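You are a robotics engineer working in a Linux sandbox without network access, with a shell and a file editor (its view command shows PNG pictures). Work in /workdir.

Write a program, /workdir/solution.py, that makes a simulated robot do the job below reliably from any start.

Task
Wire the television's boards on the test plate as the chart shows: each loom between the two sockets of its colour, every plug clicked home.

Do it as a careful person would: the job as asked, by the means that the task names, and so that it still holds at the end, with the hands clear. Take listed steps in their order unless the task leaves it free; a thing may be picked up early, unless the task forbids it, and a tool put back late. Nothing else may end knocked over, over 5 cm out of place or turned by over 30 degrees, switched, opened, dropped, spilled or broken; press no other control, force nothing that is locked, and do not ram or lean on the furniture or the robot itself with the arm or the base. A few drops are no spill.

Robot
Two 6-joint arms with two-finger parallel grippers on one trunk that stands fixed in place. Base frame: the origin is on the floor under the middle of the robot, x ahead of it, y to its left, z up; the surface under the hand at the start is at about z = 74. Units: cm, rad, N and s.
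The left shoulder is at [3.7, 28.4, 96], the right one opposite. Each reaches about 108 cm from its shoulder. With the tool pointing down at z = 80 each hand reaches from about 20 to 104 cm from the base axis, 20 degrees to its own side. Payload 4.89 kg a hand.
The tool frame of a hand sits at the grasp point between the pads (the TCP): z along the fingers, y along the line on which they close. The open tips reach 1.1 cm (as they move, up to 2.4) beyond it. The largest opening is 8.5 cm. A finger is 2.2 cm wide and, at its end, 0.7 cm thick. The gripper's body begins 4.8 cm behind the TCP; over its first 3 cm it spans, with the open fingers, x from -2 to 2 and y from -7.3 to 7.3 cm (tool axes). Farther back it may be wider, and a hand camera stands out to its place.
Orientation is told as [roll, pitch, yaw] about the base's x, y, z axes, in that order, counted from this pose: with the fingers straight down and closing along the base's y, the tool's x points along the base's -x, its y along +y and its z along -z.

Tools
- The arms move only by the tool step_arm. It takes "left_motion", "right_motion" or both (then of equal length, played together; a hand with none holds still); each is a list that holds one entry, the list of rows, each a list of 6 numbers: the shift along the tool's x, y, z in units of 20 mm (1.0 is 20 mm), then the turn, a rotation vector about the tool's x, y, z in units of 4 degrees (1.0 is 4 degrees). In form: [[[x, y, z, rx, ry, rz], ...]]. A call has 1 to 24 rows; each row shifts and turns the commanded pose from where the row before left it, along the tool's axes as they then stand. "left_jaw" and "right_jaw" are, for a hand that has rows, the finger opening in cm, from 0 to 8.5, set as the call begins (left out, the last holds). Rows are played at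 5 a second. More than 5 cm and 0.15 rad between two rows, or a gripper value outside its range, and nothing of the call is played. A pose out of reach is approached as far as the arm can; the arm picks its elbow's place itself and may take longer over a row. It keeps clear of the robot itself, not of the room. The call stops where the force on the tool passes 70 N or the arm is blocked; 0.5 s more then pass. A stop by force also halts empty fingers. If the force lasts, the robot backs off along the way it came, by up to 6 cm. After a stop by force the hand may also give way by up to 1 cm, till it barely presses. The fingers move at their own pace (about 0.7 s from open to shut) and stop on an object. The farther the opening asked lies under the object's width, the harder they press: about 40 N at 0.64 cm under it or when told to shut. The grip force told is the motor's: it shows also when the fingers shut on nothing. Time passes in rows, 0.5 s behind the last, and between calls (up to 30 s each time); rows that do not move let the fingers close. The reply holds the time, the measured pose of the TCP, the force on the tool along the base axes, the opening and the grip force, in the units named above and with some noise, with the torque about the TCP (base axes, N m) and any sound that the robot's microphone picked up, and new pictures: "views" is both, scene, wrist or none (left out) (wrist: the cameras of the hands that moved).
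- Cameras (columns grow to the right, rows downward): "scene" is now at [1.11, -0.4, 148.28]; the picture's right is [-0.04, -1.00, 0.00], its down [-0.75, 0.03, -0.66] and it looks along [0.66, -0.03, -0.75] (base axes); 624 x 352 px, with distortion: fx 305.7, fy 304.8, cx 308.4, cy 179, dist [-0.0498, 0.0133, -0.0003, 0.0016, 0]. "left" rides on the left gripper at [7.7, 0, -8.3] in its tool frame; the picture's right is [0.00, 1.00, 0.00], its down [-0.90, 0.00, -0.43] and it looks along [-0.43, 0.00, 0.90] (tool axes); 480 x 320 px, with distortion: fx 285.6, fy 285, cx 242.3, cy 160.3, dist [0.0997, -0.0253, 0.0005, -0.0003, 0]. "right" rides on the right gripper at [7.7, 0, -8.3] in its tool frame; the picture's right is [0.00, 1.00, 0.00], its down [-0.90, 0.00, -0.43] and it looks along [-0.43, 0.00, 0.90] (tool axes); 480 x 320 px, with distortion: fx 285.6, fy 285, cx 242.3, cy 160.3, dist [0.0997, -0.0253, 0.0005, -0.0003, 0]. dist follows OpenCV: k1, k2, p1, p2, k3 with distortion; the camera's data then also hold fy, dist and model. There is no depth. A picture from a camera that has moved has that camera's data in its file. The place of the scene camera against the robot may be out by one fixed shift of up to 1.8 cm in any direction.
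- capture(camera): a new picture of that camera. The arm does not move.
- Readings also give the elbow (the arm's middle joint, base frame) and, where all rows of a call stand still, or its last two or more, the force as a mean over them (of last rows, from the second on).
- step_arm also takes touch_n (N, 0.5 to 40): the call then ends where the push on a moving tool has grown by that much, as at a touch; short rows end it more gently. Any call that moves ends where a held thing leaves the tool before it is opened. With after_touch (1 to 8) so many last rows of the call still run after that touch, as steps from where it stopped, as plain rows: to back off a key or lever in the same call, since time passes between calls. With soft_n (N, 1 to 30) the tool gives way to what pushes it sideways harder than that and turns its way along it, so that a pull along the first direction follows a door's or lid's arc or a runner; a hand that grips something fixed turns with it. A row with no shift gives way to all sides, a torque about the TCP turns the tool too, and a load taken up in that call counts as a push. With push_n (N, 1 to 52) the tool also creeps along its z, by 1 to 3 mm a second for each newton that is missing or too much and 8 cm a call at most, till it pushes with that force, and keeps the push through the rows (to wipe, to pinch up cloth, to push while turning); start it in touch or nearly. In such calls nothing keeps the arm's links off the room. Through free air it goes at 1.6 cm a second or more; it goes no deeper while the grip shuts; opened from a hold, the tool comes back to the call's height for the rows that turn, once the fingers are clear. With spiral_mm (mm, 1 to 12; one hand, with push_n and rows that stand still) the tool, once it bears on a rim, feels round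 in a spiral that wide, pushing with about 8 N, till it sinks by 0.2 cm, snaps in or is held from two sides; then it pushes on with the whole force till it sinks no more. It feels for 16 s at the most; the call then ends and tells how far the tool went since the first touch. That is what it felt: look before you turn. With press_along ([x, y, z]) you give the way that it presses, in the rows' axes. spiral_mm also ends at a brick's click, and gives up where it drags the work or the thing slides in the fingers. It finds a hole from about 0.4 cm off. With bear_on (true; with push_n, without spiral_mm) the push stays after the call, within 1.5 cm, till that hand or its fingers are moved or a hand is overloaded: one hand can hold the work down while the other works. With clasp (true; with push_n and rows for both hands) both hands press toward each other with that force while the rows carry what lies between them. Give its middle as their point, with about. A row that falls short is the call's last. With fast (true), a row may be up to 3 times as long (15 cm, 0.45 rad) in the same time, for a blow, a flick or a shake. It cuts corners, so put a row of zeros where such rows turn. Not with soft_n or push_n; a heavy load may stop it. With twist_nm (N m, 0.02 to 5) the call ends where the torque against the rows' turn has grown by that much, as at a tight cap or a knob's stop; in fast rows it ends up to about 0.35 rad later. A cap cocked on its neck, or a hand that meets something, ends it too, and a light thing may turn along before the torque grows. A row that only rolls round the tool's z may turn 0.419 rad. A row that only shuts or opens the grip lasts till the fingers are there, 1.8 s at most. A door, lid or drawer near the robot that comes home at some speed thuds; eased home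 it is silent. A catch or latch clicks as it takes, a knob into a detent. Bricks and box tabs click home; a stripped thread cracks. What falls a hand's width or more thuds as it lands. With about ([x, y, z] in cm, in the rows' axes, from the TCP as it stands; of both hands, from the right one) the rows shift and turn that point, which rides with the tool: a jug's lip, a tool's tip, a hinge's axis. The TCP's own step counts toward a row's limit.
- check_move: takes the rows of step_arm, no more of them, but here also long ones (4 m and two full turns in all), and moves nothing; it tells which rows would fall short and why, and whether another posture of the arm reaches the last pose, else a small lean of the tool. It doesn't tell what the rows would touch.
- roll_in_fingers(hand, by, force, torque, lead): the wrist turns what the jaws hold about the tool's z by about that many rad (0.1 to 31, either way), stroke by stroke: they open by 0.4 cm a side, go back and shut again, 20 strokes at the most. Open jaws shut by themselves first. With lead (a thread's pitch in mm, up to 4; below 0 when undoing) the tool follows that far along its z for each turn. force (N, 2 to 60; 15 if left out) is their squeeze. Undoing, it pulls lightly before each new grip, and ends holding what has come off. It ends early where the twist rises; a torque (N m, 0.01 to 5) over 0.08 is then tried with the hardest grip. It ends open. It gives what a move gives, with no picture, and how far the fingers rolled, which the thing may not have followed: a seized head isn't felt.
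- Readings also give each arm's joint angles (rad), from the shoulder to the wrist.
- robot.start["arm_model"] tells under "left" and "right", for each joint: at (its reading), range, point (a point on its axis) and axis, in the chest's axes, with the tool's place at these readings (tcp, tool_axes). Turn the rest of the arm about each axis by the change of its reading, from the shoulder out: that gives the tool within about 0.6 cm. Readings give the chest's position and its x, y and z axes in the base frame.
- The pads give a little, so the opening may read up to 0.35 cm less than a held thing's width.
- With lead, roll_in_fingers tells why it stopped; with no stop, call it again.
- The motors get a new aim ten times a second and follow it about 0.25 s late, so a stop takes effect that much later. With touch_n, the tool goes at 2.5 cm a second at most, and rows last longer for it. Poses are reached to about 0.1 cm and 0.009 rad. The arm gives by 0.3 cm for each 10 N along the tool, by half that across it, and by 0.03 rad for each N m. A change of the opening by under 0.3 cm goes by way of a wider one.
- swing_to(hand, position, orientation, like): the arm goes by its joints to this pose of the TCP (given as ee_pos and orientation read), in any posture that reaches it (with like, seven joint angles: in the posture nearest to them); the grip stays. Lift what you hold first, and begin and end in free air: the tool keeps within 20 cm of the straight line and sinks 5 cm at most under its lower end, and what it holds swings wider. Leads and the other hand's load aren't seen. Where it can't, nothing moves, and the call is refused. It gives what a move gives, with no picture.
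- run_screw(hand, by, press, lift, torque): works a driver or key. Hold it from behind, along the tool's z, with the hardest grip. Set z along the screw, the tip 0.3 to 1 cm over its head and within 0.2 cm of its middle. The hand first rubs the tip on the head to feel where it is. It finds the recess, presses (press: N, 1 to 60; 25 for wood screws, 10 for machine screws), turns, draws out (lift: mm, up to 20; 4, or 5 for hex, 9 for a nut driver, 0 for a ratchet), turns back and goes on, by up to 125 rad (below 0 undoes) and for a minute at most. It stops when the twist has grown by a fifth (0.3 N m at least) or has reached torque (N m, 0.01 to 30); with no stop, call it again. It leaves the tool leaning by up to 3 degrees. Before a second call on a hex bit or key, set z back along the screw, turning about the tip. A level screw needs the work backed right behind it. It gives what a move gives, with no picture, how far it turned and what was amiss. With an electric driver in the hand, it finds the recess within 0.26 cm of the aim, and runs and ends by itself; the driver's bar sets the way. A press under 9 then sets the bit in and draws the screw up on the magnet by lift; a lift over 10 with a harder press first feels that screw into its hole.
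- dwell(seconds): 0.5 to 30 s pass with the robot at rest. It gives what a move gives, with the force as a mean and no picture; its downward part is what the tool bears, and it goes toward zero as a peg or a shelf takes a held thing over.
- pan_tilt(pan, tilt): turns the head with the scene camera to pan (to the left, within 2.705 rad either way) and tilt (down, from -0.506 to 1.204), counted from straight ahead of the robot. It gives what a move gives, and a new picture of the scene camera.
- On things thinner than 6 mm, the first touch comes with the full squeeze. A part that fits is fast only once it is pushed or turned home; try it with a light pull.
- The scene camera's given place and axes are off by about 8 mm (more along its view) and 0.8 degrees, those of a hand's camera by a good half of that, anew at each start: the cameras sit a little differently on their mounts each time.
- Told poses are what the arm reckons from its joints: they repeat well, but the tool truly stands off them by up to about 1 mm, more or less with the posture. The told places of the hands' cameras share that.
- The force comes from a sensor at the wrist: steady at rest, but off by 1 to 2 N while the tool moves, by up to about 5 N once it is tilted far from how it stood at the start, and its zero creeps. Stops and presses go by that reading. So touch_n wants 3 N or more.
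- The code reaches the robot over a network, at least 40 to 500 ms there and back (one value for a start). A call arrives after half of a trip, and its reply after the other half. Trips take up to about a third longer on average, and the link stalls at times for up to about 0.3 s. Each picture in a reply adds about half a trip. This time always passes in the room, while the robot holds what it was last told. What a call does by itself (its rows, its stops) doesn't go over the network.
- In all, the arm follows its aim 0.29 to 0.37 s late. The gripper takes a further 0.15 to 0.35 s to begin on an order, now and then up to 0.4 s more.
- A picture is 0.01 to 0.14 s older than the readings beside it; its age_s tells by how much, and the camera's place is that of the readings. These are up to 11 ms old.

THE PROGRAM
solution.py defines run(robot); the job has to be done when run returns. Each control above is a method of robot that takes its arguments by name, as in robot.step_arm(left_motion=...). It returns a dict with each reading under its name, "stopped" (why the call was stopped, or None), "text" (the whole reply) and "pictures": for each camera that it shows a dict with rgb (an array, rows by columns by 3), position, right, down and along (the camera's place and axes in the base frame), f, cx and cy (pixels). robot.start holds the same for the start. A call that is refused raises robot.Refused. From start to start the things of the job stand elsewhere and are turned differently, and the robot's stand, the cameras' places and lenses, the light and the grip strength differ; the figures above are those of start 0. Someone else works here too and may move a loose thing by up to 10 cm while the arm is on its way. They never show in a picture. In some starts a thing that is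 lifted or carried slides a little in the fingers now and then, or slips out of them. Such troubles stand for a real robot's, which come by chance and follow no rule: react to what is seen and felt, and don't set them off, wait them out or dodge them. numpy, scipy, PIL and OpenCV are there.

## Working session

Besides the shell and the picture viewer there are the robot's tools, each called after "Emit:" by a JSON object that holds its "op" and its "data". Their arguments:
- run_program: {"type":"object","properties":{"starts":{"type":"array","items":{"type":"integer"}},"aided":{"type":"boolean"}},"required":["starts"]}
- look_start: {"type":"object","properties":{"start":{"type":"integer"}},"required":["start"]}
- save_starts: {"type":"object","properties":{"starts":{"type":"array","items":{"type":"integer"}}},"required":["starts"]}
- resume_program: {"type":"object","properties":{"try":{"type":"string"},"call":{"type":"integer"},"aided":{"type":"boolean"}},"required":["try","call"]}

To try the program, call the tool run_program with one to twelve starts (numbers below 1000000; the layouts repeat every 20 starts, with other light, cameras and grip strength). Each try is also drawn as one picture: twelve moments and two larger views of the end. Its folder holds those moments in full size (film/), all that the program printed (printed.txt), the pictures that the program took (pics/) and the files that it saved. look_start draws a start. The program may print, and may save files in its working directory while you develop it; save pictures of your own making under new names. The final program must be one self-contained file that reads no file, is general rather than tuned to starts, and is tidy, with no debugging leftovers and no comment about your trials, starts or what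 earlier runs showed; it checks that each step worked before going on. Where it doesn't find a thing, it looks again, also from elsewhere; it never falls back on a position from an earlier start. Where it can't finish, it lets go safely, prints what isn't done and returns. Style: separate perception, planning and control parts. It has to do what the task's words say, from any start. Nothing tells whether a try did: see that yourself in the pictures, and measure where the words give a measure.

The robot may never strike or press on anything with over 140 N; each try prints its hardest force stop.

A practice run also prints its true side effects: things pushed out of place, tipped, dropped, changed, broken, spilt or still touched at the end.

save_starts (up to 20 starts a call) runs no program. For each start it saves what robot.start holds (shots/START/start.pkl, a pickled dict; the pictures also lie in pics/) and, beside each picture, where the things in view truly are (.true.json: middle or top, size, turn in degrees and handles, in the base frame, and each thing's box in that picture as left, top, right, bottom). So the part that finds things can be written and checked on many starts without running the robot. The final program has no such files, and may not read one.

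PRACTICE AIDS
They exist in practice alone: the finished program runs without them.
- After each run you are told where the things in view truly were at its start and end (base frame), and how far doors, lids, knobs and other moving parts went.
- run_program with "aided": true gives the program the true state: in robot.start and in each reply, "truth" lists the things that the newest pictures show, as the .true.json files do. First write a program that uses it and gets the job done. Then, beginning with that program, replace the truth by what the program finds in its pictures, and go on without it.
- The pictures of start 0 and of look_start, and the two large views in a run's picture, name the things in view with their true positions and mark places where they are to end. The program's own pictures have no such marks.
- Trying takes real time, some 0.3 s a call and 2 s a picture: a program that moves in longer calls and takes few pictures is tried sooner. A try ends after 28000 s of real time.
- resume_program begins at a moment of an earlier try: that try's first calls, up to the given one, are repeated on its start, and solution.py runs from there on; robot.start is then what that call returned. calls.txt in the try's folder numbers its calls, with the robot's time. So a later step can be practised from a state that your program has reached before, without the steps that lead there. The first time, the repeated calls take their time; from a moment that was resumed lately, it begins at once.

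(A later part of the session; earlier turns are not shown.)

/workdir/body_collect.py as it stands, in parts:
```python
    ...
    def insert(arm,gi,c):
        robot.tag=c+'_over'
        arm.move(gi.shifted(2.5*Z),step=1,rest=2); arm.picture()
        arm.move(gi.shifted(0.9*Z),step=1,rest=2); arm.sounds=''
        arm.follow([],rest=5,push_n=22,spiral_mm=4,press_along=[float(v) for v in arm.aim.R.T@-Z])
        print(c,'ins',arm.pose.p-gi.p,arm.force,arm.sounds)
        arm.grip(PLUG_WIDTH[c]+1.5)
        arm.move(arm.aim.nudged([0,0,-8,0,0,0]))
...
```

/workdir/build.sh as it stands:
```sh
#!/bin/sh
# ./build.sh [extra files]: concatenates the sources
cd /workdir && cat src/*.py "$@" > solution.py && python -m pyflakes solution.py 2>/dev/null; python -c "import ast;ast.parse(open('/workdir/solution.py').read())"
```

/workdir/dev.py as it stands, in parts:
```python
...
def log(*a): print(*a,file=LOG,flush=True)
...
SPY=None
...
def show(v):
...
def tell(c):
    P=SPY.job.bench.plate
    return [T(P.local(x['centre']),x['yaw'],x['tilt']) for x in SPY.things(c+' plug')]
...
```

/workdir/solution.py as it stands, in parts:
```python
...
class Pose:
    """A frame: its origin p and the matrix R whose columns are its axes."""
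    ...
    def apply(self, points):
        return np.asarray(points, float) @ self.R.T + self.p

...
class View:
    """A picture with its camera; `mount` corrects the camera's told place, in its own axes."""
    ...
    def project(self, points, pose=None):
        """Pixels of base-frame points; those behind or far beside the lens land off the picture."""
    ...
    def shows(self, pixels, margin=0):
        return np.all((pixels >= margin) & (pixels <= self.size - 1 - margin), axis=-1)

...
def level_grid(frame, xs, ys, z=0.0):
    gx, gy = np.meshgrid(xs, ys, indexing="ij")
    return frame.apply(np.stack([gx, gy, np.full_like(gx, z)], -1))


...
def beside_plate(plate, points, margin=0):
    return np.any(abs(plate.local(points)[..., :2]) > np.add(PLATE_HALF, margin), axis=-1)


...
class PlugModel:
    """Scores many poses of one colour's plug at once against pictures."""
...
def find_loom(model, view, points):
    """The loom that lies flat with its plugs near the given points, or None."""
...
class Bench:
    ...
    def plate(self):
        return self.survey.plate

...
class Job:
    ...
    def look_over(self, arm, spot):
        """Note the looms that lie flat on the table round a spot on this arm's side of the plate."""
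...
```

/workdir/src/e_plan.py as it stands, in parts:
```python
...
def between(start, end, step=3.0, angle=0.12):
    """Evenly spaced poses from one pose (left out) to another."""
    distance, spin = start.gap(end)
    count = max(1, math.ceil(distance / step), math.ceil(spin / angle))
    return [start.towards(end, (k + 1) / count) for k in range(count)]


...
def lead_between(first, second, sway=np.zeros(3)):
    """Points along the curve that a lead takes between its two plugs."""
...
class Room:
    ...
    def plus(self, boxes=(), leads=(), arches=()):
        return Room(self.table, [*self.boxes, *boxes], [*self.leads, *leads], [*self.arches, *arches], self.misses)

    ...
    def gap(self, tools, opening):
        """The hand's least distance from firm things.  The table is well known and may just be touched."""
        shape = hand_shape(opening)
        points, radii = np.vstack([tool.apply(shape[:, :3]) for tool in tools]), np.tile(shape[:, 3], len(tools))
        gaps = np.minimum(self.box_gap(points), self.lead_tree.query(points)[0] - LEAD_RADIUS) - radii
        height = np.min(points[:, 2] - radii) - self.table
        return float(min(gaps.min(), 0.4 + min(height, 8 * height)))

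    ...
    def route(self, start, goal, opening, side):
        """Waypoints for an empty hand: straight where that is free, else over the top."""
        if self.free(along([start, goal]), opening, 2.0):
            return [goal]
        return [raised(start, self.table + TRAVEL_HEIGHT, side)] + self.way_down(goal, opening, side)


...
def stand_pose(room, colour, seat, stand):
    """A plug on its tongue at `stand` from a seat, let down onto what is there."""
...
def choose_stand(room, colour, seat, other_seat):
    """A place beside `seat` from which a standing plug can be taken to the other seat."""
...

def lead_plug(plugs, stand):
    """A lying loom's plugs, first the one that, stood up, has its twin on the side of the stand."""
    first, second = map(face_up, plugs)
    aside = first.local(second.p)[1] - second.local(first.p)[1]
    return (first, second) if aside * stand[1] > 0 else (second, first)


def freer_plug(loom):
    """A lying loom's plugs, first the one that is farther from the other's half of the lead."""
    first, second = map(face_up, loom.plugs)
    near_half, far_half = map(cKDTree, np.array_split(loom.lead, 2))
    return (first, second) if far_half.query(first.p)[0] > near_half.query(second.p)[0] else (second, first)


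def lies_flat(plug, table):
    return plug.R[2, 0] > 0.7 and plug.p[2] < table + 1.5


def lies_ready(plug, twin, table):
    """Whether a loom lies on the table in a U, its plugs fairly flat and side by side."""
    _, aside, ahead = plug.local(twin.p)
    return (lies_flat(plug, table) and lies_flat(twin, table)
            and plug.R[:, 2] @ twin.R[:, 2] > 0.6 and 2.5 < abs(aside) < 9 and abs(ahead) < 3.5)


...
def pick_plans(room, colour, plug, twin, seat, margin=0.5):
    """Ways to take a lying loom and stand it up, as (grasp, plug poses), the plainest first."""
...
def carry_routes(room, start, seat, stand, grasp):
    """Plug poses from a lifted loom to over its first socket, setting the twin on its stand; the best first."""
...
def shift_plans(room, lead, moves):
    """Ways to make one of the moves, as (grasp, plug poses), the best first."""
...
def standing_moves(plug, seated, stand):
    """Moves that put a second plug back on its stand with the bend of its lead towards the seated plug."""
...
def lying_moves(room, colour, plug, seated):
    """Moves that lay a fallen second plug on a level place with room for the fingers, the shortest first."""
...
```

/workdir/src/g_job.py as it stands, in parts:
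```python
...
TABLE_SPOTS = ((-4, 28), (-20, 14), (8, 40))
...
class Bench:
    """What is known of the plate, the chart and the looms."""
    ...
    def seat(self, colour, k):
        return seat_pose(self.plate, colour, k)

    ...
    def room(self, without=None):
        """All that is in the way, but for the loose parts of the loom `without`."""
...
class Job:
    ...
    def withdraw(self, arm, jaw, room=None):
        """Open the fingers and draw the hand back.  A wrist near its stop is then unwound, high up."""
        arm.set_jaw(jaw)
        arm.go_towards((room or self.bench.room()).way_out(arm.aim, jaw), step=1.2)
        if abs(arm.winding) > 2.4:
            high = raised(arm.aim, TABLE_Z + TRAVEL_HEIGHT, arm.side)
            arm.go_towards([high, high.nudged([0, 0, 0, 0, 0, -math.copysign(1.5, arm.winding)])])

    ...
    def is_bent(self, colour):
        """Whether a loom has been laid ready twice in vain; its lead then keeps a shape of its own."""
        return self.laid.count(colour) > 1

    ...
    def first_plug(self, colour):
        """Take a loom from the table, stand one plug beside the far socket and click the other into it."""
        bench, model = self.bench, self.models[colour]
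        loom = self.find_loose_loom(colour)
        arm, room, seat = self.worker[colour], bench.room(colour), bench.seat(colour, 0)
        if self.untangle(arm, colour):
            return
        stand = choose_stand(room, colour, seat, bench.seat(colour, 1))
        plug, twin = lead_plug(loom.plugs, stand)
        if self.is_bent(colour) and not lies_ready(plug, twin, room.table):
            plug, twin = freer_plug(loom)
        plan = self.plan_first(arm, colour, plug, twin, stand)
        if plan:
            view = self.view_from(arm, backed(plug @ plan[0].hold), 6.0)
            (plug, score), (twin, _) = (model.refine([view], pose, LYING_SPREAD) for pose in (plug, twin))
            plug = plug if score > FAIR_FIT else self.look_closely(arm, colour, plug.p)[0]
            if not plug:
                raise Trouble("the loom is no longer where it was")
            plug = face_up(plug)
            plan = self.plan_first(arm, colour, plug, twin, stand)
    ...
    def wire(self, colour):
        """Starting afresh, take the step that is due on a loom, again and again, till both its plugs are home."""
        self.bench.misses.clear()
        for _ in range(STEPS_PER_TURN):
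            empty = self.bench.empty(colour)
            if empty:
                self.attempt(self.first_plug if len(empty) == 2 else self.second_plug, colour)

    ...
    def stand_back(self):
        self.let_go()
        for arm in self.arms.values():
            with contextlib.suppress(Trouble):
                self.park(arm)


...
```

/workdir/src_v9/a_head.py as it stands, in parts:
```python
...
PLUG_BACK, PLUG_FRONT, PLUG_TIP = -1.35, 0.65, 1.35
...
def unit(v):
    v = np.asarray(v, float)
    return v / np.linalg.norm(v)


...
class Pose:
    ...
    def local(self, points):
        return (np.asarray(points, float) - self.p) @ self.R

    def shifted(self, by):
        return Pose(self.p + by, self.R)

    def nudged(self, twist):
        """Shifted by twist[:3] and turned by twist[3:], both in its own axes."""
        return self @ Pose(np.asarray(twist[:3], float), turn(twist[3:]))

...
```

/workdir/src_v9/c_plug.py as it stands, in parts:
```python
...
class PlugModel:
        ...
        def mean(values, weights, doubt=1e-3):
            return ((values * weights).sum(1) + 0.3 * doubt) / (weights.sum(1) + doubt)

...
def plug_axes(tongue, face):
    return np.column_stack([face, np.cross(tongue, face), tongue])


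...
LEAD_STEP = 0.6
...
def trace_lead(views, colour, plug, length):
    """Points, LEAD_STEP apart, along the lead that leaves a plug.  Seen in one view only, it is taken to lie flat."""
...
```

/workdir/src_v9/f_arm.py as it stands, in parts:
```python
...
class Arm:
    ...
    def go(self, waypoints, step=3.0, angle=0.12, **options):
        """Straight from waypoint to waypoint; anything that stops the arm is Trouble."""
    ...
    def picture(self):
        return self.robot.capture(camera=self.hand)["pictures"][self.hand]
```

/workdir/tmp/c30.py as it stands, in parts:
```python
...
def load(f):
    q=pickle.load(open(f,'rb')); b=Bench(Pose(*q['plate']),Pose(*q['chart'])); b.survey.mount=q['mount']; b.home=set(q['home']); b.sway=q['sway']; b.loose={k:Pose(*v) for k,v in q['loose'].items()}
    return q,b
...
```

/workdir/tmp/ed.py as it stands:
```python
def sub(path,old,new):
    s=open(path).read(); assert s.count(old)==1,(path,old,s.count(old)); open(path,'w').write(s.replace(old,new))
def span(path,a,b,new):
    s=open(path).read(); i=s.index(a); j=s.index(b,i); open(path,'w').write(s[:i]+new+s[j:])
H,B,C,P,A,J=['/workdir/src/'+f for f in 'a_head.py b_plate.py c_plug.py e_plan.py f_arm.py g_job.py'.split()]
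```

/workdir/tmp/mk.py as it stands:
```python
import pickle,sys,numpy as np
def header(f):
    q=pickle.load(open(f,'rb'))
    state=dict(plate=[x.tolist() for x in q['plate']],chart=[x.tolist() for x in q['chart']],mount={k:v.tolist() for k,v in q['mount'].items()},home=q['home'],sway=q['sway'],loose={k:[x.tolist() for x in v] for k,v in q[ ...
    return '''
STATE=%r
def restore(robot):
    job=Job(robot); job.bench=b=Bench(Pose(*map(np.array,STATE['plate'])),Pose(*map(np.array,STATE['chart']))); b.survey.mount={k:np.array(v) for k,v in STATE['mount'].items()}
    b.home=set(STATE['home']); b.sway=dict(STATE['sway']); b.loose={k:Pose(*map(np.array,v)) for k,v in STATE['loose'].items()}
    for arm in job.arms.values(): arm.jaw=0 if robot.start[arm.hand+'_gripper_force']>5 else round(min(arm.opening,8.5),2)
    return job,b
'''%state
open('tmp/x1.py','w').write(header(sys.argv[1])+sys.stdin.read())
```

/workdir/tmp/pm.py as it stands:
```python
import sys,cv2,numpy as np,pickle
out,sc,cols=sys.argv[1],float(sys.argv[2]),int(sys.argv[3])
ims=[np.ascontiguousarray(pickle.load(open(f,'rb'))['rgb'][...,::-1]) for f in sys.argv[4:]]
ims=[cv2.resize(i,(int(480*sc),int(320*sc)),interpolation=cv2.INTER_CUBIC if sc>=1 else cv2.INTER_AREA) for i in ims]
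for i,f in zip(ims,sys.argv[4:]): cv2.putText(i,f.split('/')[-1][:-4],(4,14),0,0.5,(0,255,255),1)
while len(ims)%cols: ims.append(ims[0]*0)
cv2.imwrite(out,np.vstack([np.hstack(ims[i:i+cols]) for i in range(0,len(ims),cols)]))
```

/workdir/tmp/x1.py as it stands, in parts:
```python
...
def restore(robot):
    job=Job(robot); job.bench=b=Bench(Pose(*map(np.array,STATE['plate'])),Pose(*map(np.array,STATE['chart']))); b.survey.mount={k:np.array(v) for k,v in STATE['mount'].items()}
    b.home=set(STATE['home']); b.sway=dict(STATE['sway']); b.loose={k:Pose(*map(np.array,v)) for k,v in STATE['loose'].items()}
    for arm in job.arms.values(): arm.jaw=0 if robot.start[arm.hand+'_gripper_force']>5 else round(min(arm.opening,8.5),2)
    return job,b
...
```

View /workdir/tmp/m.png

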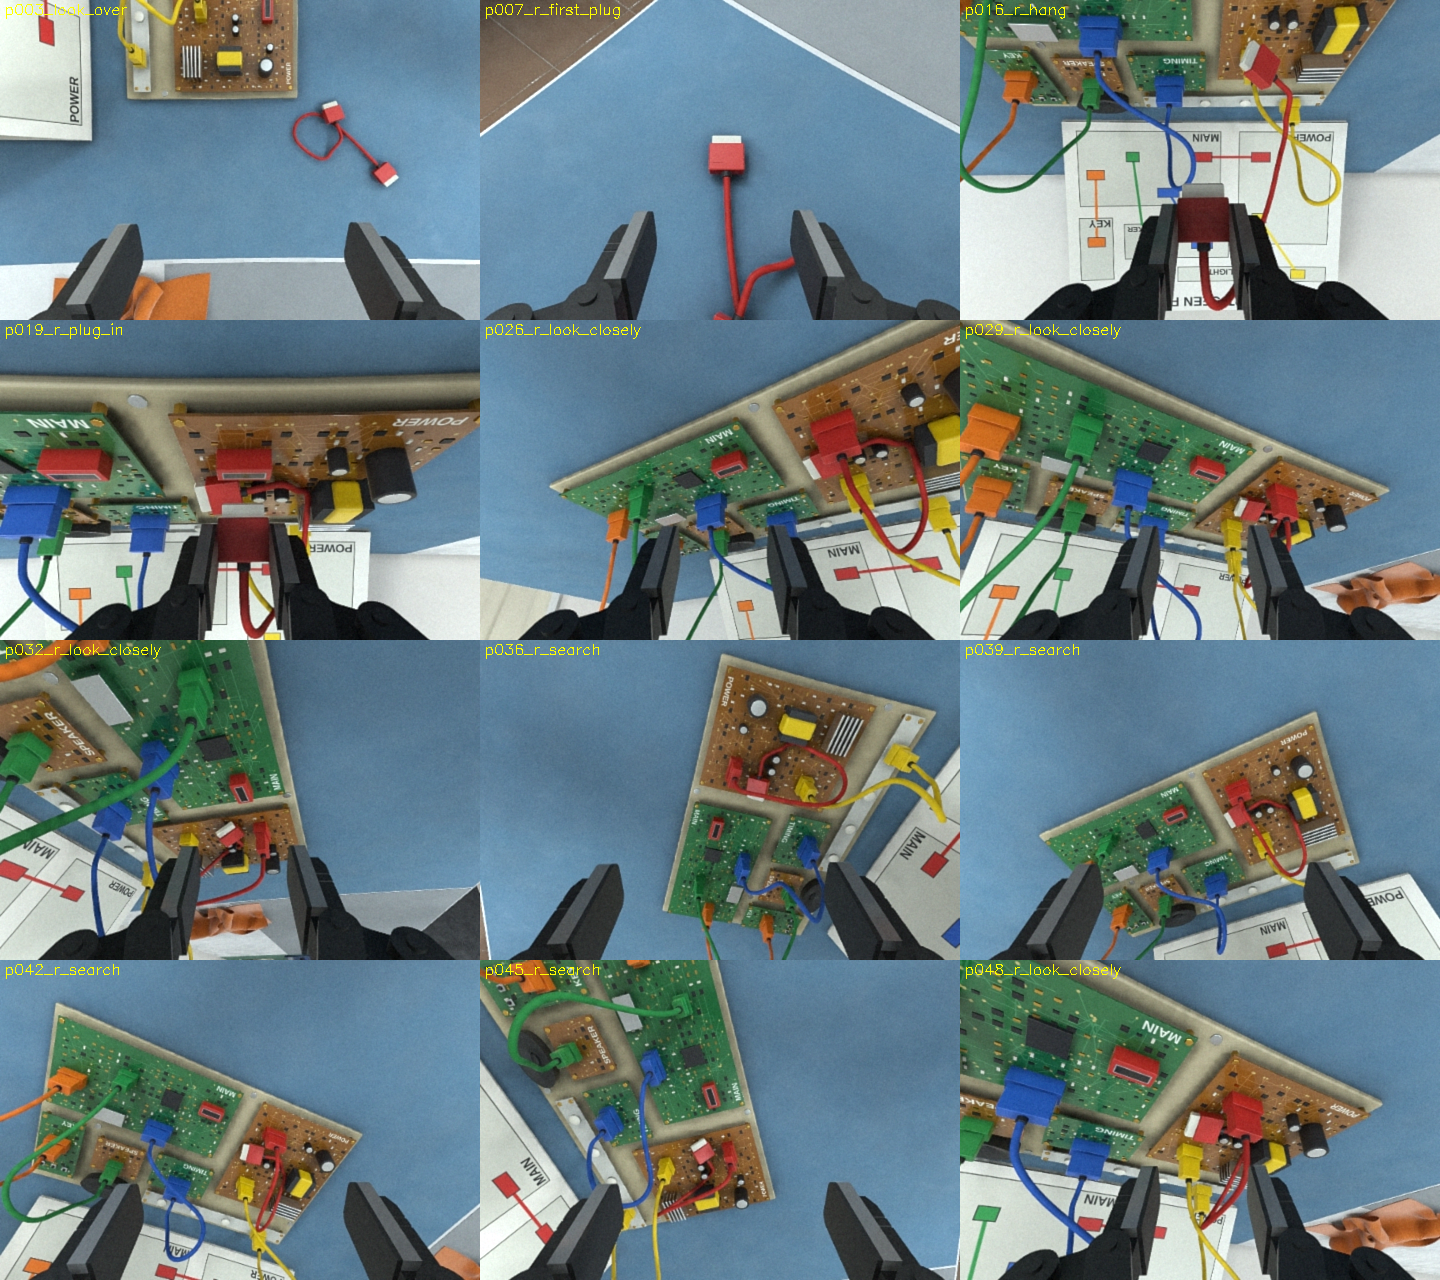

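```bash
cd /workdir; python3 - <<'E'
import sys; sys.path.insert(0,'tmp')
from ed import *
span(P,"def lead_plug(","def lies_flat(",'''def lead_plug(loom, stand):
    """A lying loom's plugs, first the one that, stood up, has its lead curl to the side of the stand."""
    first, second = map(face_up, loom.plugs)
    inside = (first.p + second.p) / 2 if first.R[:, 2] @ second.R[:, 2] > 0.6 else loom.lead.mean(0)
    aside = first.local(inside)[1] - second.local(inside)[1]
    return (first, second) if aside * stand[1] > 0 else (second, first)


''')
sub(J,'''        plug, twin = lead_plug(loom.plugs, stand)
        if self.is_bent(colour) and not lies_ready(plug, twin, room.table):
            plug, twin = freer_plug(loom)
''','''        plug, twin = lead_plug(loom, stand)
''')
E
./build.sh dev.py tmp/x1.py
```

```text
(no output)
```

Emit:
{"op": "resume_program", "data": {"try": "075_start31407", "call": 283, "aided": true}}

```text
start 31407: the program ran to its end; ended at 864 s after 127 calls; force stops 0; side effects: none; picture: runs/079_start31407/film.png
truly, at the start (base frame, cm): red loom middle [62.4, 31.9, 74.3]; red plug middle [61.9, 23.4, 74.5], turned -63.0 degrees; red plug middle [66.4, 24.4, 74.5], turned -126.0 degrees; yellow loom middle [80.8, 31.2, 74.3]; yellow plug middle [76.4, 23.9, 74.5], turned 43.0 degrees; yellow plug middle [80.8, 22.6, 74.5], turned 91.0 degrees; blue loom middle [80.0, -35.5, 74.3]; blue plug middle [75.3, -28.4, 74.5], turned 102.0 degrees; blue plug middle [79.6, -26.9, 74.5], turned 120.0 degrees; green loom middle [63.5, -21.9, 74.3]; green plug middle [57.5, -15.8, 74.5], turned -43.0 degrees; green plug middle [61.5, -13.6, 74.5], turned -75.0 degrees; orange loom middle [91.9, -33.6, 74.3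]; orange plug middle [92.6, -25.0, 74.5], turned -9.0 degrees; orange plug middle [96.9, -26.6, 74.5], turned -136.0 degrees
truly, at the end (base frame, cm): red loom middle [77.0, 9.9, 80.0]; red plug middle [76.7, 6.6, 76.9], turned 177.0 degrees; red plug middle [71.0, 7.0, 77.3], turned 180.0 degrees; yellow loom middle [82.9, 11.4, 83.5]; yellow plug middle [79.7, 7.0, 77.3], turned -179.0 degrees; yellow plug middle [87.9, 13.0, 77.2], turned -179.0 degrees; blue loom middle [79.4, -1.8, 84.4]; blue plug middle [83.5, -1.5, 77.3], turned -180.0 degrees; blue plug middle [76.0, -6.5, 77.2], turned -180.0 degrees; green loom middle [77.9, -12.2, 84.6]; green plug middle [71.0, -11.5, 77.3], turned -180.0 degrees; orange loom middle [78.5, -18.5, 84.9]; orange plug middle [73.5, -16.8, 77.2], turned 180.0 degrees; orange plug middle [83.0, -17.0, 77.2], turned 180.0 degrees
red: the plug lies where neither it nor its lead can be taken
red: the plug lies where neither it nor its lead can be taken
red: the plug lies where neither it nor its lead can be taken
red: the fingers shut to 0.00 cm on a width of 0.40 cm
red: the plug lies where neither it nor its lead can be taken
red: the plug lies where neither it nor its lead can be taken
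red: the fingers shut to 0.00 cm on a width of 0.40 cm
red: the fingers shut to 0.00 cm on a width of 0.40 cm
```

```bash
cd /workdir; d=runs/079_start31407; grep -v "check:" $d/log.txt | cut -c1-230 | head -36; python3 tmp/pm.py tmp/m.png 1.0 3 $(ls $d/p*.pkl | head -9)
```

```text
[0] first_plug red
[3] untangle left red
   untangle -> False
   plan_first P([-23.57 29.76 0.50] a[-0.64 0.77 0] n[0 0 1.00]) twin [0 -0.14 -11.28] (-0.3, -9.0) swing 0 top 23
   plan_first P([-23.58 29.87 0.50] a[-0.64 0.77 0] n[0 0 1.00]) twin [0 0.03 -11.34] (-0.3, -9.0) swing 0 top 23
[9] close_on left P([-23.58 29.87 0.50] a[-0.64 0.77 0] n[0 0 1.00]) G(slant48 at[0.25 0 -0.16] play0.65 c0.18)
   opening 2.41 off [0.09 -0.02 0.05]
   hang [2.62 4.09 -10.80] [[-7.80 3.07 19.23] y180 t0, [-5.18 7.15 8.43] y151 t74]
[17] plug_in left red 0 G(slant48 at[0.25 0 -0.16] play0.65 c0.18)
   refine 0.68 by [0 0.03 0.09] [0 0 0] P([-7.52 7.85 5.73] a[0 0 -1.00] n[-1.00 0 0]) truth [[-7.48 7.87 5.73] y180 t0]
   press (4,) True went [-0.14 0.03 -1.12] force [3.50 -1.00 -0.20] opening 2.41
   truth [[-4.18 6.65 2.43] y-176 t91, [-7.48 8.07 3.23] y179 t2]
[23] second_plug red
[23] look_closely left red [70.72 -2.07 78.02]
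   look_closely -> [None [. . .]]
   truth [[-4.18 6.65 2.43] y-176 t91, [-7.48 8.07 3.33] y179 t1]
[32] search left red [[70.85 2.43 77.66] [56.98 6.93 77.29] [70.98 20.93 77.29] [70.98 -7.07 77.29]] 1
   search -> [P([-4.30 6.64 2.30] a[0.19 -0.97 -0.13] n[-0.29 -0.18 0.94])]
   truth [[-4.18 6.65 2.43] y-176 t91, [-7.48 8.07 3.33] y179 t1]
[45] second_plug red
[45] look_closely left red [74.18 5.59 76.28]
   look_closely -> [P([-4.39 6.61 2.54] a[0.21 -0.97 -0.09] n[-0.81 -0.22 0.54]) [. .]]
   truth [[-4.18 6.65 2.43] y-176 t91, [-7.48 8.07 3.33] y179 t1]
[51] set_down_anew red [. .] P([-4.39 6.61 2.54] a[0.21 -0.97 -0.09] n[-0.81 -0.22 0.54]) P([-7.50 8.00 3.32] a[0 0 -1.00] n[-1.00 0 0]) P([-7.50 -0.50 3.32] a[0 0 -1.00] n[-1.00 0 0])
[51] shift_plug 15
   truth [[-4.18 6.65 2.43] y-176 t91, [-7.48 8.07 3.33] y179 t1]
   TROUBLE in set_down_anew the plug lies where neither it nor its lead can be taken
   TROUBLE in second_plug the plug lies where neither it nor its lead can be taken
[52] let_go
[52] second_plug red
[52] look_closely left red [74.10 5.56 76.51]
   look_closely -> [P([-4.39 6.62 2.56] a[0.22 -0.97 -0.09] n[0.80 0.23 -0.55]) [. .]]
   truth [[-4.18 6.65 2.43] y-176 t91, [-7.48 8.07 3.33] y179 t1]
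[58] set_down_anew red [. .] P([-4.39 6.62 2.56] a[0.22 -0.97 -0.09] n[0.80 0.23 -0.55]) P([-7.50 8.00 3.32] a[0 0 -1.00] n[-1.00 0 0]) P([-7.50 -0.50 3.32] a[0 0 -1.00] n[-1.00 0 0])
[58] shift_plug 15
   truth [[-4.18 6.65 2.43] y-176 t91, [-7.48 8.07 3.33] y179 t1]
```

View /workdir/tmp/m.png

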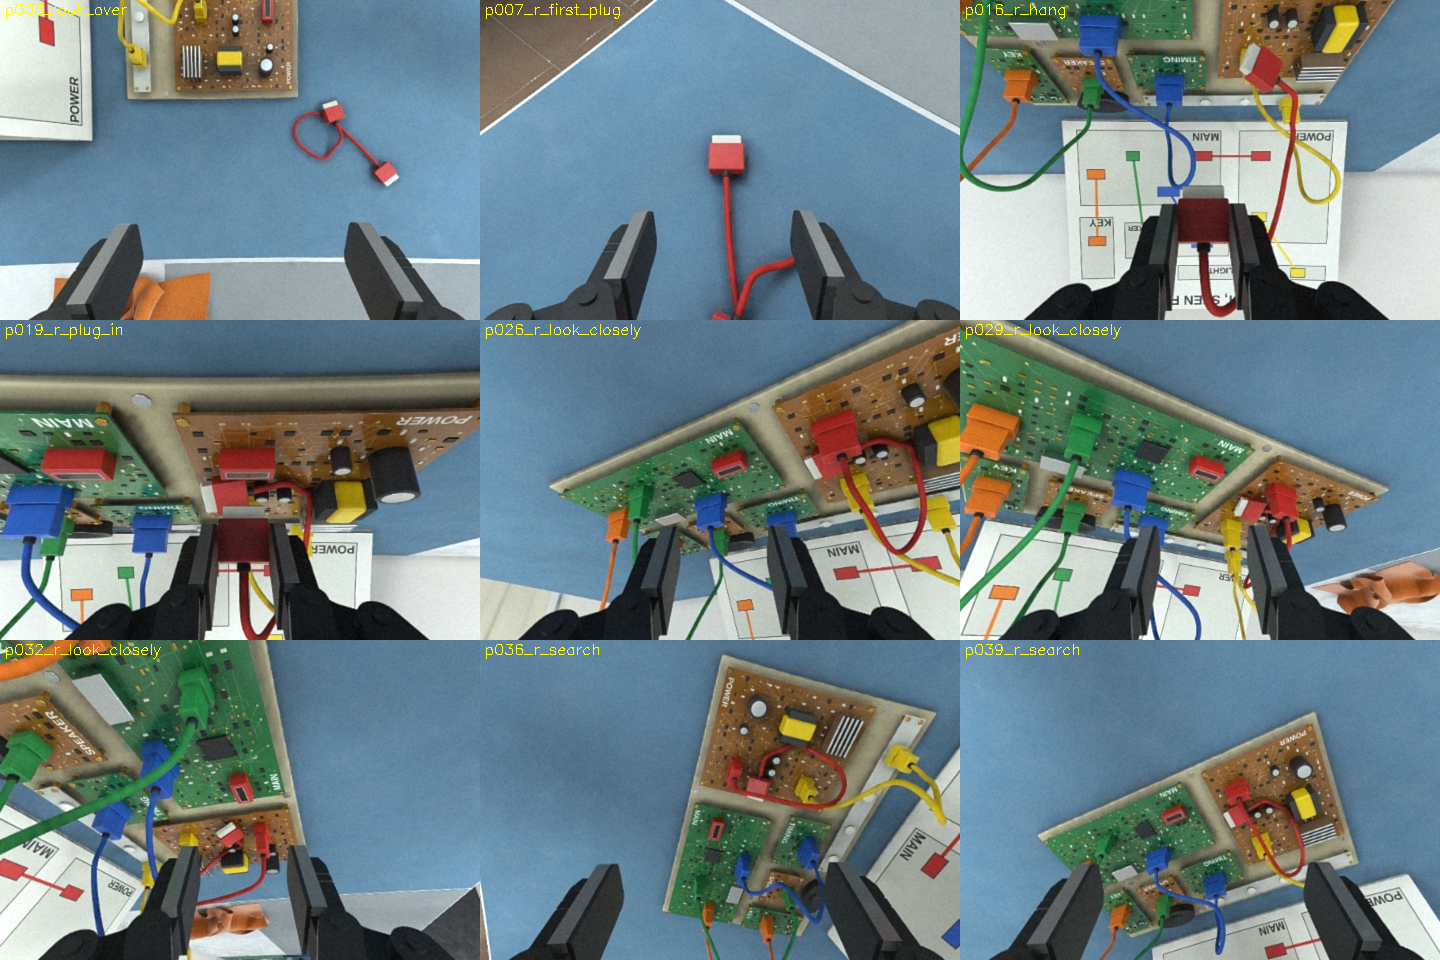

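```bash
cd /workdir; ./build.sh; cp solution.py tmp/cur.py; cat > tmp/tl.py <<'E'
import sys,pickle,glob,numpy as np,cv2
sys.path.insert(0,'tmp'); import cur as S
fs=['runs/079_start31407/p003_look_over.pkl']+sorted(glob.glob('runs/077_start31407/p*look_over.pkl'))[1::1]
fs=[fs[i] for i in (0,1,5,6,7,8,9)]
ims=[]
for f in fs:
    q=pickle.load(open(f,'rb')); v=S.View(q,q['mount'][q['cam']]); plate=S.Pose(*q['plate'])
    target=plate.apply([-4,28,0.5])
    pts=S.level_grid(S.Pose(target,plate.R),np.arange(-32,32,0.3),np.arange(-24,24,0.3))
    pts=pts[v.shows(v.project(pts),8)&S.beside_plate(plate,pts)]
    loom=S.find_loom(S.PlugModel('red'),v,pts)
    im=cv2.resize(np.ascontiguousarray(q['rgb'][...,::-1]),None,fx=2,fy=2)
    px=v.project(loom.lead)*2
    for k,p in enumerate(px): cv2.circle(im,tuple(int(x) for x in p),2,(0,255,255) if k<len(px)//2 else (0,255,0),-1)
    plug,twin=S.lead_plug(loom,(-0.3,-9)); cv2.circle(im,tuple(int(x) for x in v.project(plug.p[None])[0]*2),25,(255,255,255),1)
    ims.append(im[100:480,500:900])
ims.append(ims[0]*0)
cv2.imwrite('tmp/m.png',np.vstack([np.hstack(ims[:4]),np.hstack(ims[4:])]))
E
python3 tmp/tl.py; cp final_v9.py solution.py
```

```text
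(no output)
```

View /workdir/tmp/m.png

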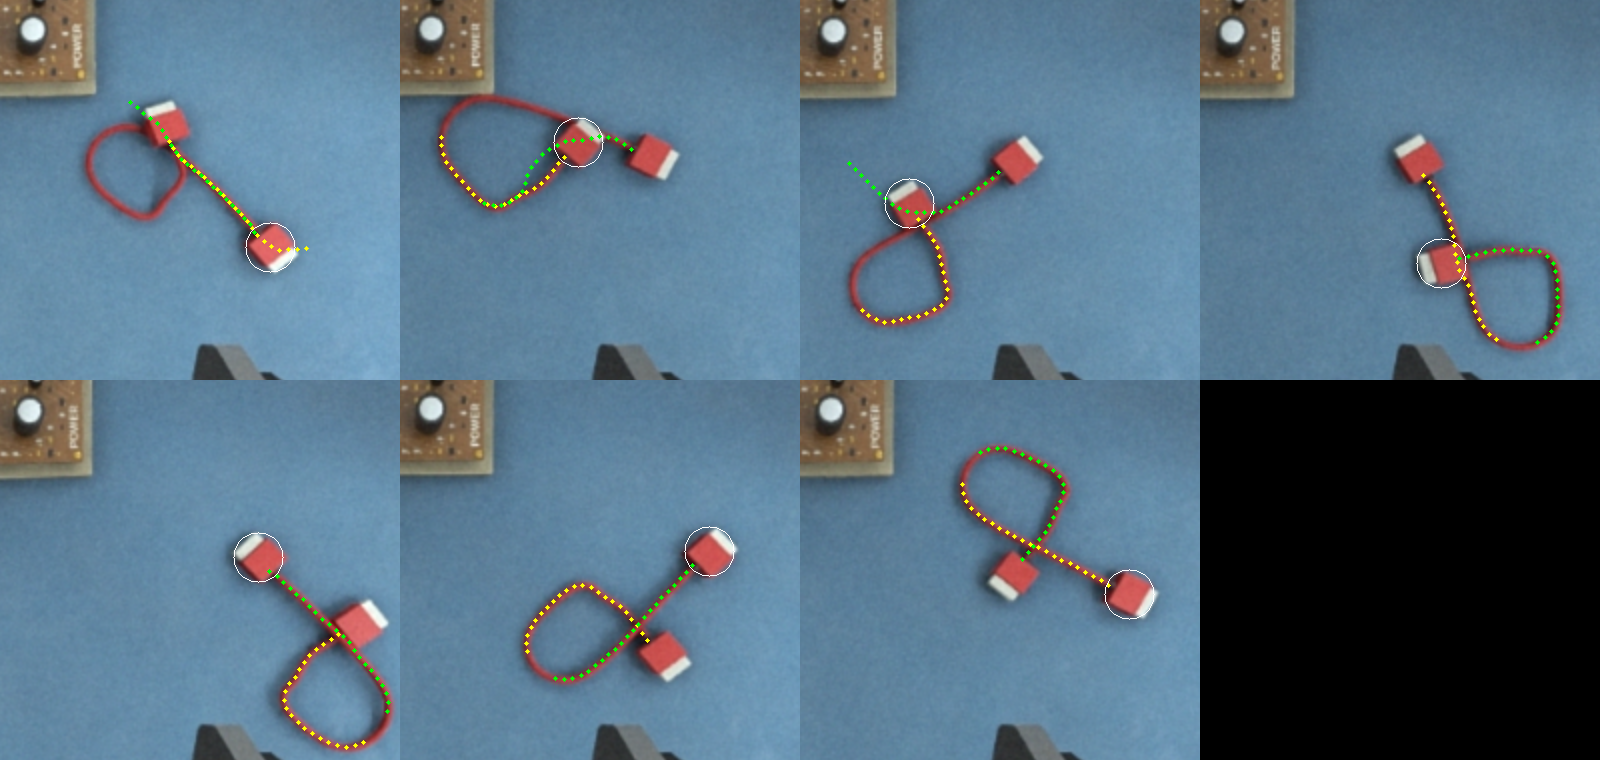

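```bash
cd /workdir; ls runs/078_start31407/*.pkl | sed -n 12,20p; cat > tmp/tp.py <<'E'
import sys,pickle,glob,time,itertools,math,numpy as np,cv2
sys.path.insert(0,'tmp'); import cur as S
from cur import *
np.set_printoptions(precision=2,suppress=True)
fs=sys.argv[1:]
qs=[pickle.load(open(f,'rb')) for f in fs]; q=qs[0]
views=[View(q,q['mount'][q['cam']]) for q in qs]
b=Bench(Pose(*q['plate']),Pose(*q['chart'])); b.home=set(q['home']); b.sway=q['sway']; b.loose={k:Pose(*v) for k,v in q['loose'].items()}
colour='red'; plug=b.loose[colour]; seated,seat=b.seat(colour,0),b.seat(colour,1); room=b.room(colour)
stand=stand_pose(room,colour,seated,choose_stand(room,colour,seated,seat))
moves=[*standing_moves(plug,seated,stand),*itertools.islice(lying_moves(room,colour,plug,seated),12)]
own=[lead_between(seated,plug)[:15]]+[lead_between(seated,stand,s*X)[:24] for s in(-4,0,4)]
room=room.plus(arches=own)
lead=trace_lead(views,colour,moves[0].start,9.0); print(b.plate.local(lead))
ims=[]
for v,q in zip(views,qs):
    im=cv2.resize(np.ascontiguousarray(q['rgb'][...,::-1]),None,fx=1.6,fy=1.6)
    for p in v.project(lead)*1.6: cv2.circle(im,tuple(int(x) for x in p),2,(0,255,0),-1)
    ims.append(im)
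cv2.imwrite('tmp/m.png',np.hstack(ims))
for k in (4,6,8,10,12,14):
    def pp(plug,lead):
        way=unit(lead[k-1]-lead[k+1]); axes=plug_axes(way,unit(np.cross(np.cross(way,plug.R[:,0]),way)))
        yield k*LEAD_STEP,Pose(lead[k]+(k*LEAD_STEP-PLUG_BACK)*way,axes)
    S.pinch_places=pp; t=time.time(); pl=shift_plans(room,lead,moves); print(k,len(pl),'%.1f s'%(time.time()-t),[(b.plate.local(p[-1].p),p[-1].R[:,2]) for g,p in pl[:1]])
E
python3 tmp/tp.py runs/078_start31407/p048_r_look_closely.pkl runs/078_start31407/p051_r_look_closely.pkl
```

```text
runs/078_start31407/p048_r_look_closely.pkl
runs/078_start31407/p051_r_look_closely.pkl
runs/078_start31407/p052_r_set_down_anew.pkl
runs/078_start31407/p055_r_look_closely.pkl
runs/078_start31407/p058_r_look_closely.pkl
runs/078_start31407/p059_r_set_down_anew.pkl
runs/078_start31407/p062_r_look_closely.pkl
runs/078_start31407/p065_r_look_closely.pkl
runs/078_start31407/p066_r_set_down_anew.pkl
[[-4.51  7.83  2.46]
 [-4.6   8.43  2.43]
 [-4.65  9.02  2.35]
 [-4.56  9.58  2.15]
 [-4.33 10.05  1.85]
 [-3.95 10.37  1.53]
 [-3.5  10.58  1.19]
 [-3.01 10.72  0.87]
 [-2.49 10.9   0.63]
 [-1.97 11.08  0.39]
 [-1.48 11.28  0.1 ]
 [-1.03 11.49 -0.24]
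 [-0.58 11.58 -0.62]
 [-0.13 11.56 -1.02]
 [ 0.3  11.35 -1.38]
 [ 0.71 11.09 -1.73]]
4 0 1.0 s []
6 0 1.1 s []
8 0 1.3 s []
10 0 1.0 s []
12 0 0.8 s []
14 0 0.9 s []
```

View /workdir/tmp/m.png

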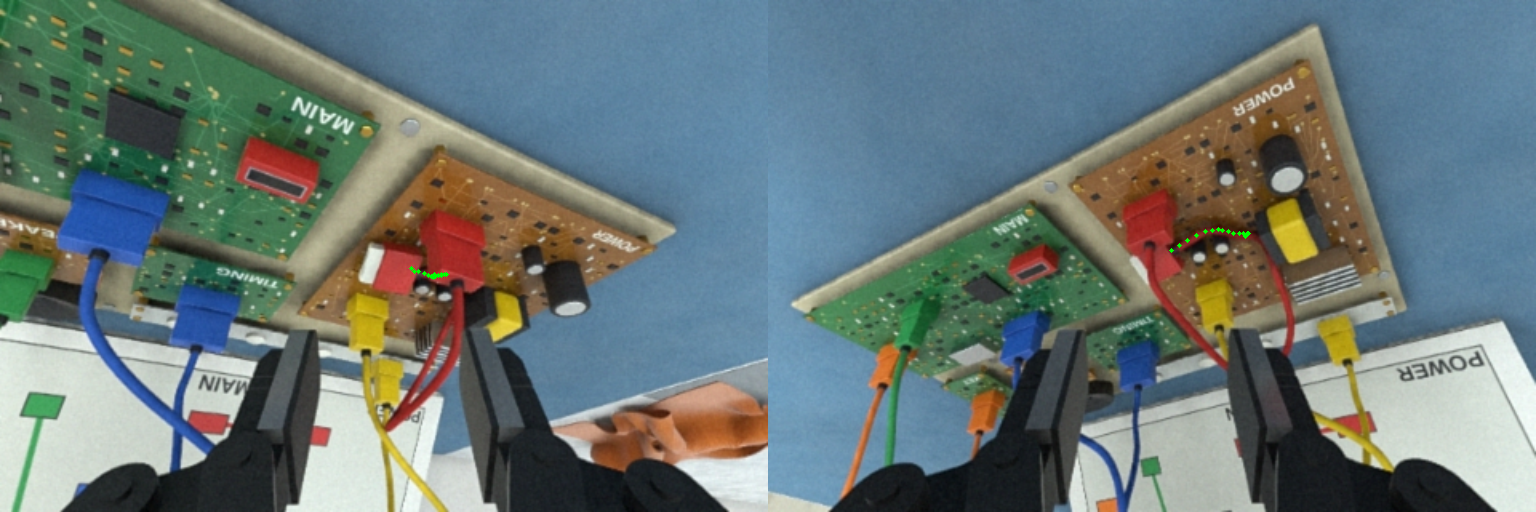

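```bash
cd /workdir; python3 tmp/mk.py runs/075_start31407/p267_r_hang.pkl <<'E'
def _run(robot):
    job,b=restore(robot); arm=job.arms['left']; colour='red'
    plug=b.plate@Pose(np.array([-16.52,24.48,0.5]),plug_axes(unit([0.23,-0.97,0]),Z)); twin=plug.nudged([0,-4.6,0.05,0,0,0])
    room,seat,stand=b.room(colour),b.seat(colour,0),(-0.3,-9.0)
    grasp,rise=next(pick_plans(room,colour,plug,twin,seat)); route=carry_routes(room,rise[-1],seat,stand,grasp)[0]
    rise=[p@grasp.hold for p in rise]; route=[p@grasp.hold for p in route]
    poses=[plug@grasp.hold]
    for ws,st,an in ((rise[:2],1,.08),(rise[2:]+route[:3],2,.08),(route[3:],1,.12)):
        for w in ws: poses+=between(poses[-1],w,st,an)
    k=min(range(len(poses)),key=lambda k:sum(poses[k].gap(arm.aim))); log('trail',k,len(poses),poses[k].gap(arm.aim),'opening',arm.opening)
    trail=[p.shifted(3.5*Z) for p in reversed(poses[:k+1])]
    SPY.tag='slip'; arm.picture(); log(tell(colour),show(arm.pose))
    for first in range(0,len(trail),6):
        with contextlib.suppress(OutOfReach): arm.go(trail[first:first+6],step=2.0)
        arm.picture(); log(SPY.n,tell(colour),show(arm.pose),arm.opening,arm.force)
    job.withdraw(arm,2.0); job.look_over(arm,TABLE_SPOTS[0])
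E
./build.sh dev.py tmp/x1.py
```

```text
(no output)
```

Emit:
{"op": "resume_program", "data": {"try": "075_start31407", "call": 268, "aided": true}}

```text
start 31407: the program ran to its end; ended at 557 s after 32 calls; force stops 0; side effects: none; picture: runs/080_start31407/film.png
truly, at the start (base frame, cm): red loom middle [62.4, 31.9, 74.3]; red plug middle [61.9, 23.4, 74.5], turned -63.0 degrees; red plug middle [66.4, 24.4, 74.5], turned -126.0 degrees; yellow loom middle [80.8, 31.2, 74.3]; yellow plug middle [76.4, 23.9, 74.5], turned 43.0 degrees; yellow plug middle [80.8, 22.6, 74.5], turned 91.0 degrees; blue loom middle [80.0, -35.5, 74.3]; blue plug middle [75.3, -28.4, 74.5], turned 102.0 degrees; blue plug middle [79.6, -26.9, 74.5], turned 120.0 degrees; green loom middle [63.5, -21.9, 74.3]; green plug middle [57.5, -15.8, 74.5], turned -43.0 degrees; green plug middle [61.5, -13.6, 74.5], turned -75.0 degrees; orange loom middle [91.9, -33.6, 74.3]; orange plug middle [92.6, -25.0, 74.5], turned -9.0 degrees; orange plug middle [96.9, -26.6, 74.5], turned -136.0 degrees
truly, at the end (base frame, cm): red loom middle [67.3, 19.5, 75.0]; red plug middle [64.9, 19.5, 75.1], turned 138.0 degrees; red plug middle [62.9, 28.2, 74.5], turned -111.0 degrees; yellow loom middle [83.4, 11.5, 84.6]; yellow plug middle [79.7, 7.0, 77.2], turned -179.0 degrees; yellow plug middle [87.9, 13.0, 77.2], turned -179.0 degrees; blue loom middle [79.4, -1.8, 84.4]; blue plug middle [83.5, -1.5, 77.3], turned -180.0 degrees; blue plug middle [76.0, -6.5, 77.2], turned -180.0 degrees; green loom middle [77.9, -12.2, 84.6]; orange loom middle [78.5, -18.5, 84.9]; orange plug middle [73.5, -16.8, 77.2], turned 180.0 degrees; orange plug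 middle [83.0, -17.0, 77.2], turned 180.0 degrees; screen cloth middle [90.9, 52.8, 75.3], its own corners [[79.1, 42.4, 74.1], [100.2, 42.4, 74.1], [101.9, 62.1, 74.4], [80.1, 62.6, 74.2]], 43% lying open
```

```bash
cd /workdir; cp final_v9.py solution.py; d=runs/080_start31407; grep -v "check:" $d/log.txt | cut -c1-230 | head -36; python3 tmp/pm.py tmp/m.png 0.8 4 $(ls $d/p*.pkl | head -16)
```

```text
trail 76 77 (0.18483614106030566, 0.008303931681197025) opening 0.31
[[-7.10 4.06 2.33] y-177 t60, [-7.52 -0.23 3.63] y-179 t18] P([-9.11 8.01 8.00] a[0.58 0 -0.82] n[-0.82 0 -0.58])
3 [[-7.40 2.57 4.93] y-170 t21, [-7.52 -0.23 3.63] y-179 t16] P([-9.61 3.88 12.27] a[0.57 -0.01 -0.82] n[-0.82 0 -0.57]) 0.31 [1.60 0 -2.40]
5 [[-6.81 1.26 10.23] y-156 t30, [-7.52 -0.23 3.63] y-179 t16] P([-9.64 3.07 17.27] a[0.57 -0.01 -0.82] n[-0.82 0 -0.57]) 0.31 [2.10 -0.80 -2.40]
7 [[-6.91 1.16 16.03] y-154 t31, [-7.52 -0.23 3.63] y-179 t16] P([-9.64 3.06 23.05] a[0.57 -0.01 -0.82] n[-0.82 0 -0.57]) 0.31 [2.00 -1.00 -2.60]
9 [[-6.39 4.56 21.53] y-104 t30, [-6.09 4.46 8.83] y-114 t11] P([-10.23 4.80 28.67] a[0.56 0.09 -0.82] n[-0.81 -0.13 -0.57]) 0.31 [1.60 -0.90 -2.50]
11 [[-8.47 10.27 21.63] y-109 t31, [-7.87 8.47 8.93] y-118 t8] P([-11.87 9.96 28.67] a[0.46 0.33 -0.82] n[-0.67 -0.48 -0.57]) 0.31 [2.10 -0.20 -2.90]
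13 [[-10.63 16.88 21.53] y-85 t31, [-10.14 14.98 8.93] y-94 t10] P([-13.60 15.16 28.63] a[0.26 0.51 -0.82] n[-0.37 -0.73 -0.57]) 0.31 [1.20 0.20 -3.00]
15 [[-13.40 23.00 21.53] y-63 t31, [-12.51 21.09 9.03] y-71 t13] P([-15.31 20.28 28.60] a[0 0.57 -0.82] n[0 -0.82 -0.57]) 0.31 [0.10 -0.40 -2.40]
17 [[-17.88 26.32 15.53] y33 t30, [-16.90 23.91 3.33] y23 t22] P([-16.15 22.83 22.59] a[-0.13 0.56 -0.82] n[0.19 -0.80 -0.57]) 0.31 [0.20 -0.10 -2.10]
19 [[-14.40 23.90 3.63] y-104 t34, [-16.97 28.41 1.33] y-140 t79] P([-16.19 22.76 10.53] a[-0.13 0.55 -0.82] n[0.18 -0.80 -0.57]) 0.31 [0.20 0.70 -1.60]
21 [[-14.40 23.60 1.63] y-100 t50, [-16.97 28.41 1.23] y-140 t90] P([-16.48 23.69 8.35] a[-0.06 0.21 -0.98] n[0.22 -0.95 -0.22]) 0.31 [-0.80 0.50 0.10]
23 [[-14.00 22.90 1.53] y-102 t43, [-17.07 28.41 1.23] y-144 t90] P([-16.75 24.85 7.87] a[0.06 -0.25 -0.97] n[0.22 -0.94 0.25]) 0.31 [0.50 0 1.30]
25 [[-13.71 20.80 2.73] y-84 t59, [-17.37 28.62 1.23] y-153 t90] P([-17.00 25.99 7.43] a[0.15 -0.65 -0.75] n[0.17 -0.73 0.66]) 0.31 [1.30 -1.10 2.50]
27 [[-13.61 20.60 2.33] y-81 t68, [-17.47 28.62 1.23] y-155 t90] P([-17.10 26.63 5.71] a[0.19 -0.80 -0.57] n[0.14 -0.55 0.82]) 0.31 [2.30 -1.10 3.20]
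real time 84 s
```

View /workdir/tmp/m.png

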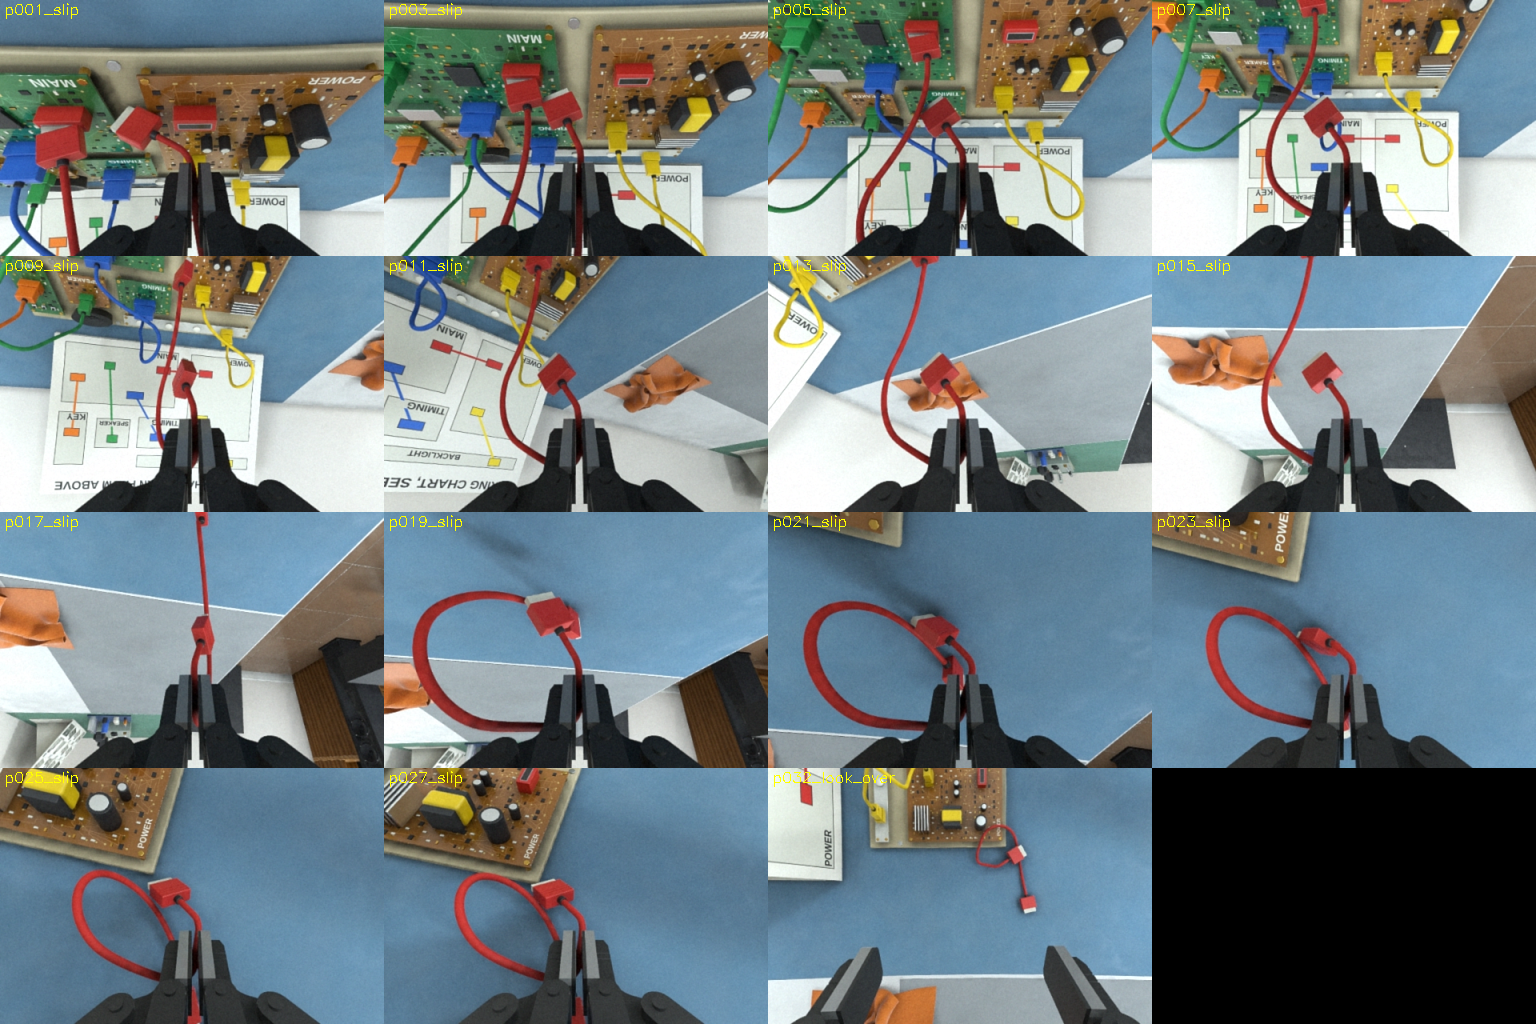

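```bash
cd /workdir; python3 tmp/mk.py runs/075_start31407/p286_look_over.pkl <<'E'
_lp=lead_plug
STEPS_PER_TURN=5
def lead_plug(loom,stand):
    global lead_plug
    r=_lp(loom,stand)[::-1]; lead_plug=_lp
    return r
def _run(robot):
    job,b=restore(robot); job.laid=['red']*2; job.wire('red'); job.stand_back()
E
./build.sh dev.py tmp/x1.py
```

```text
(no output)
```

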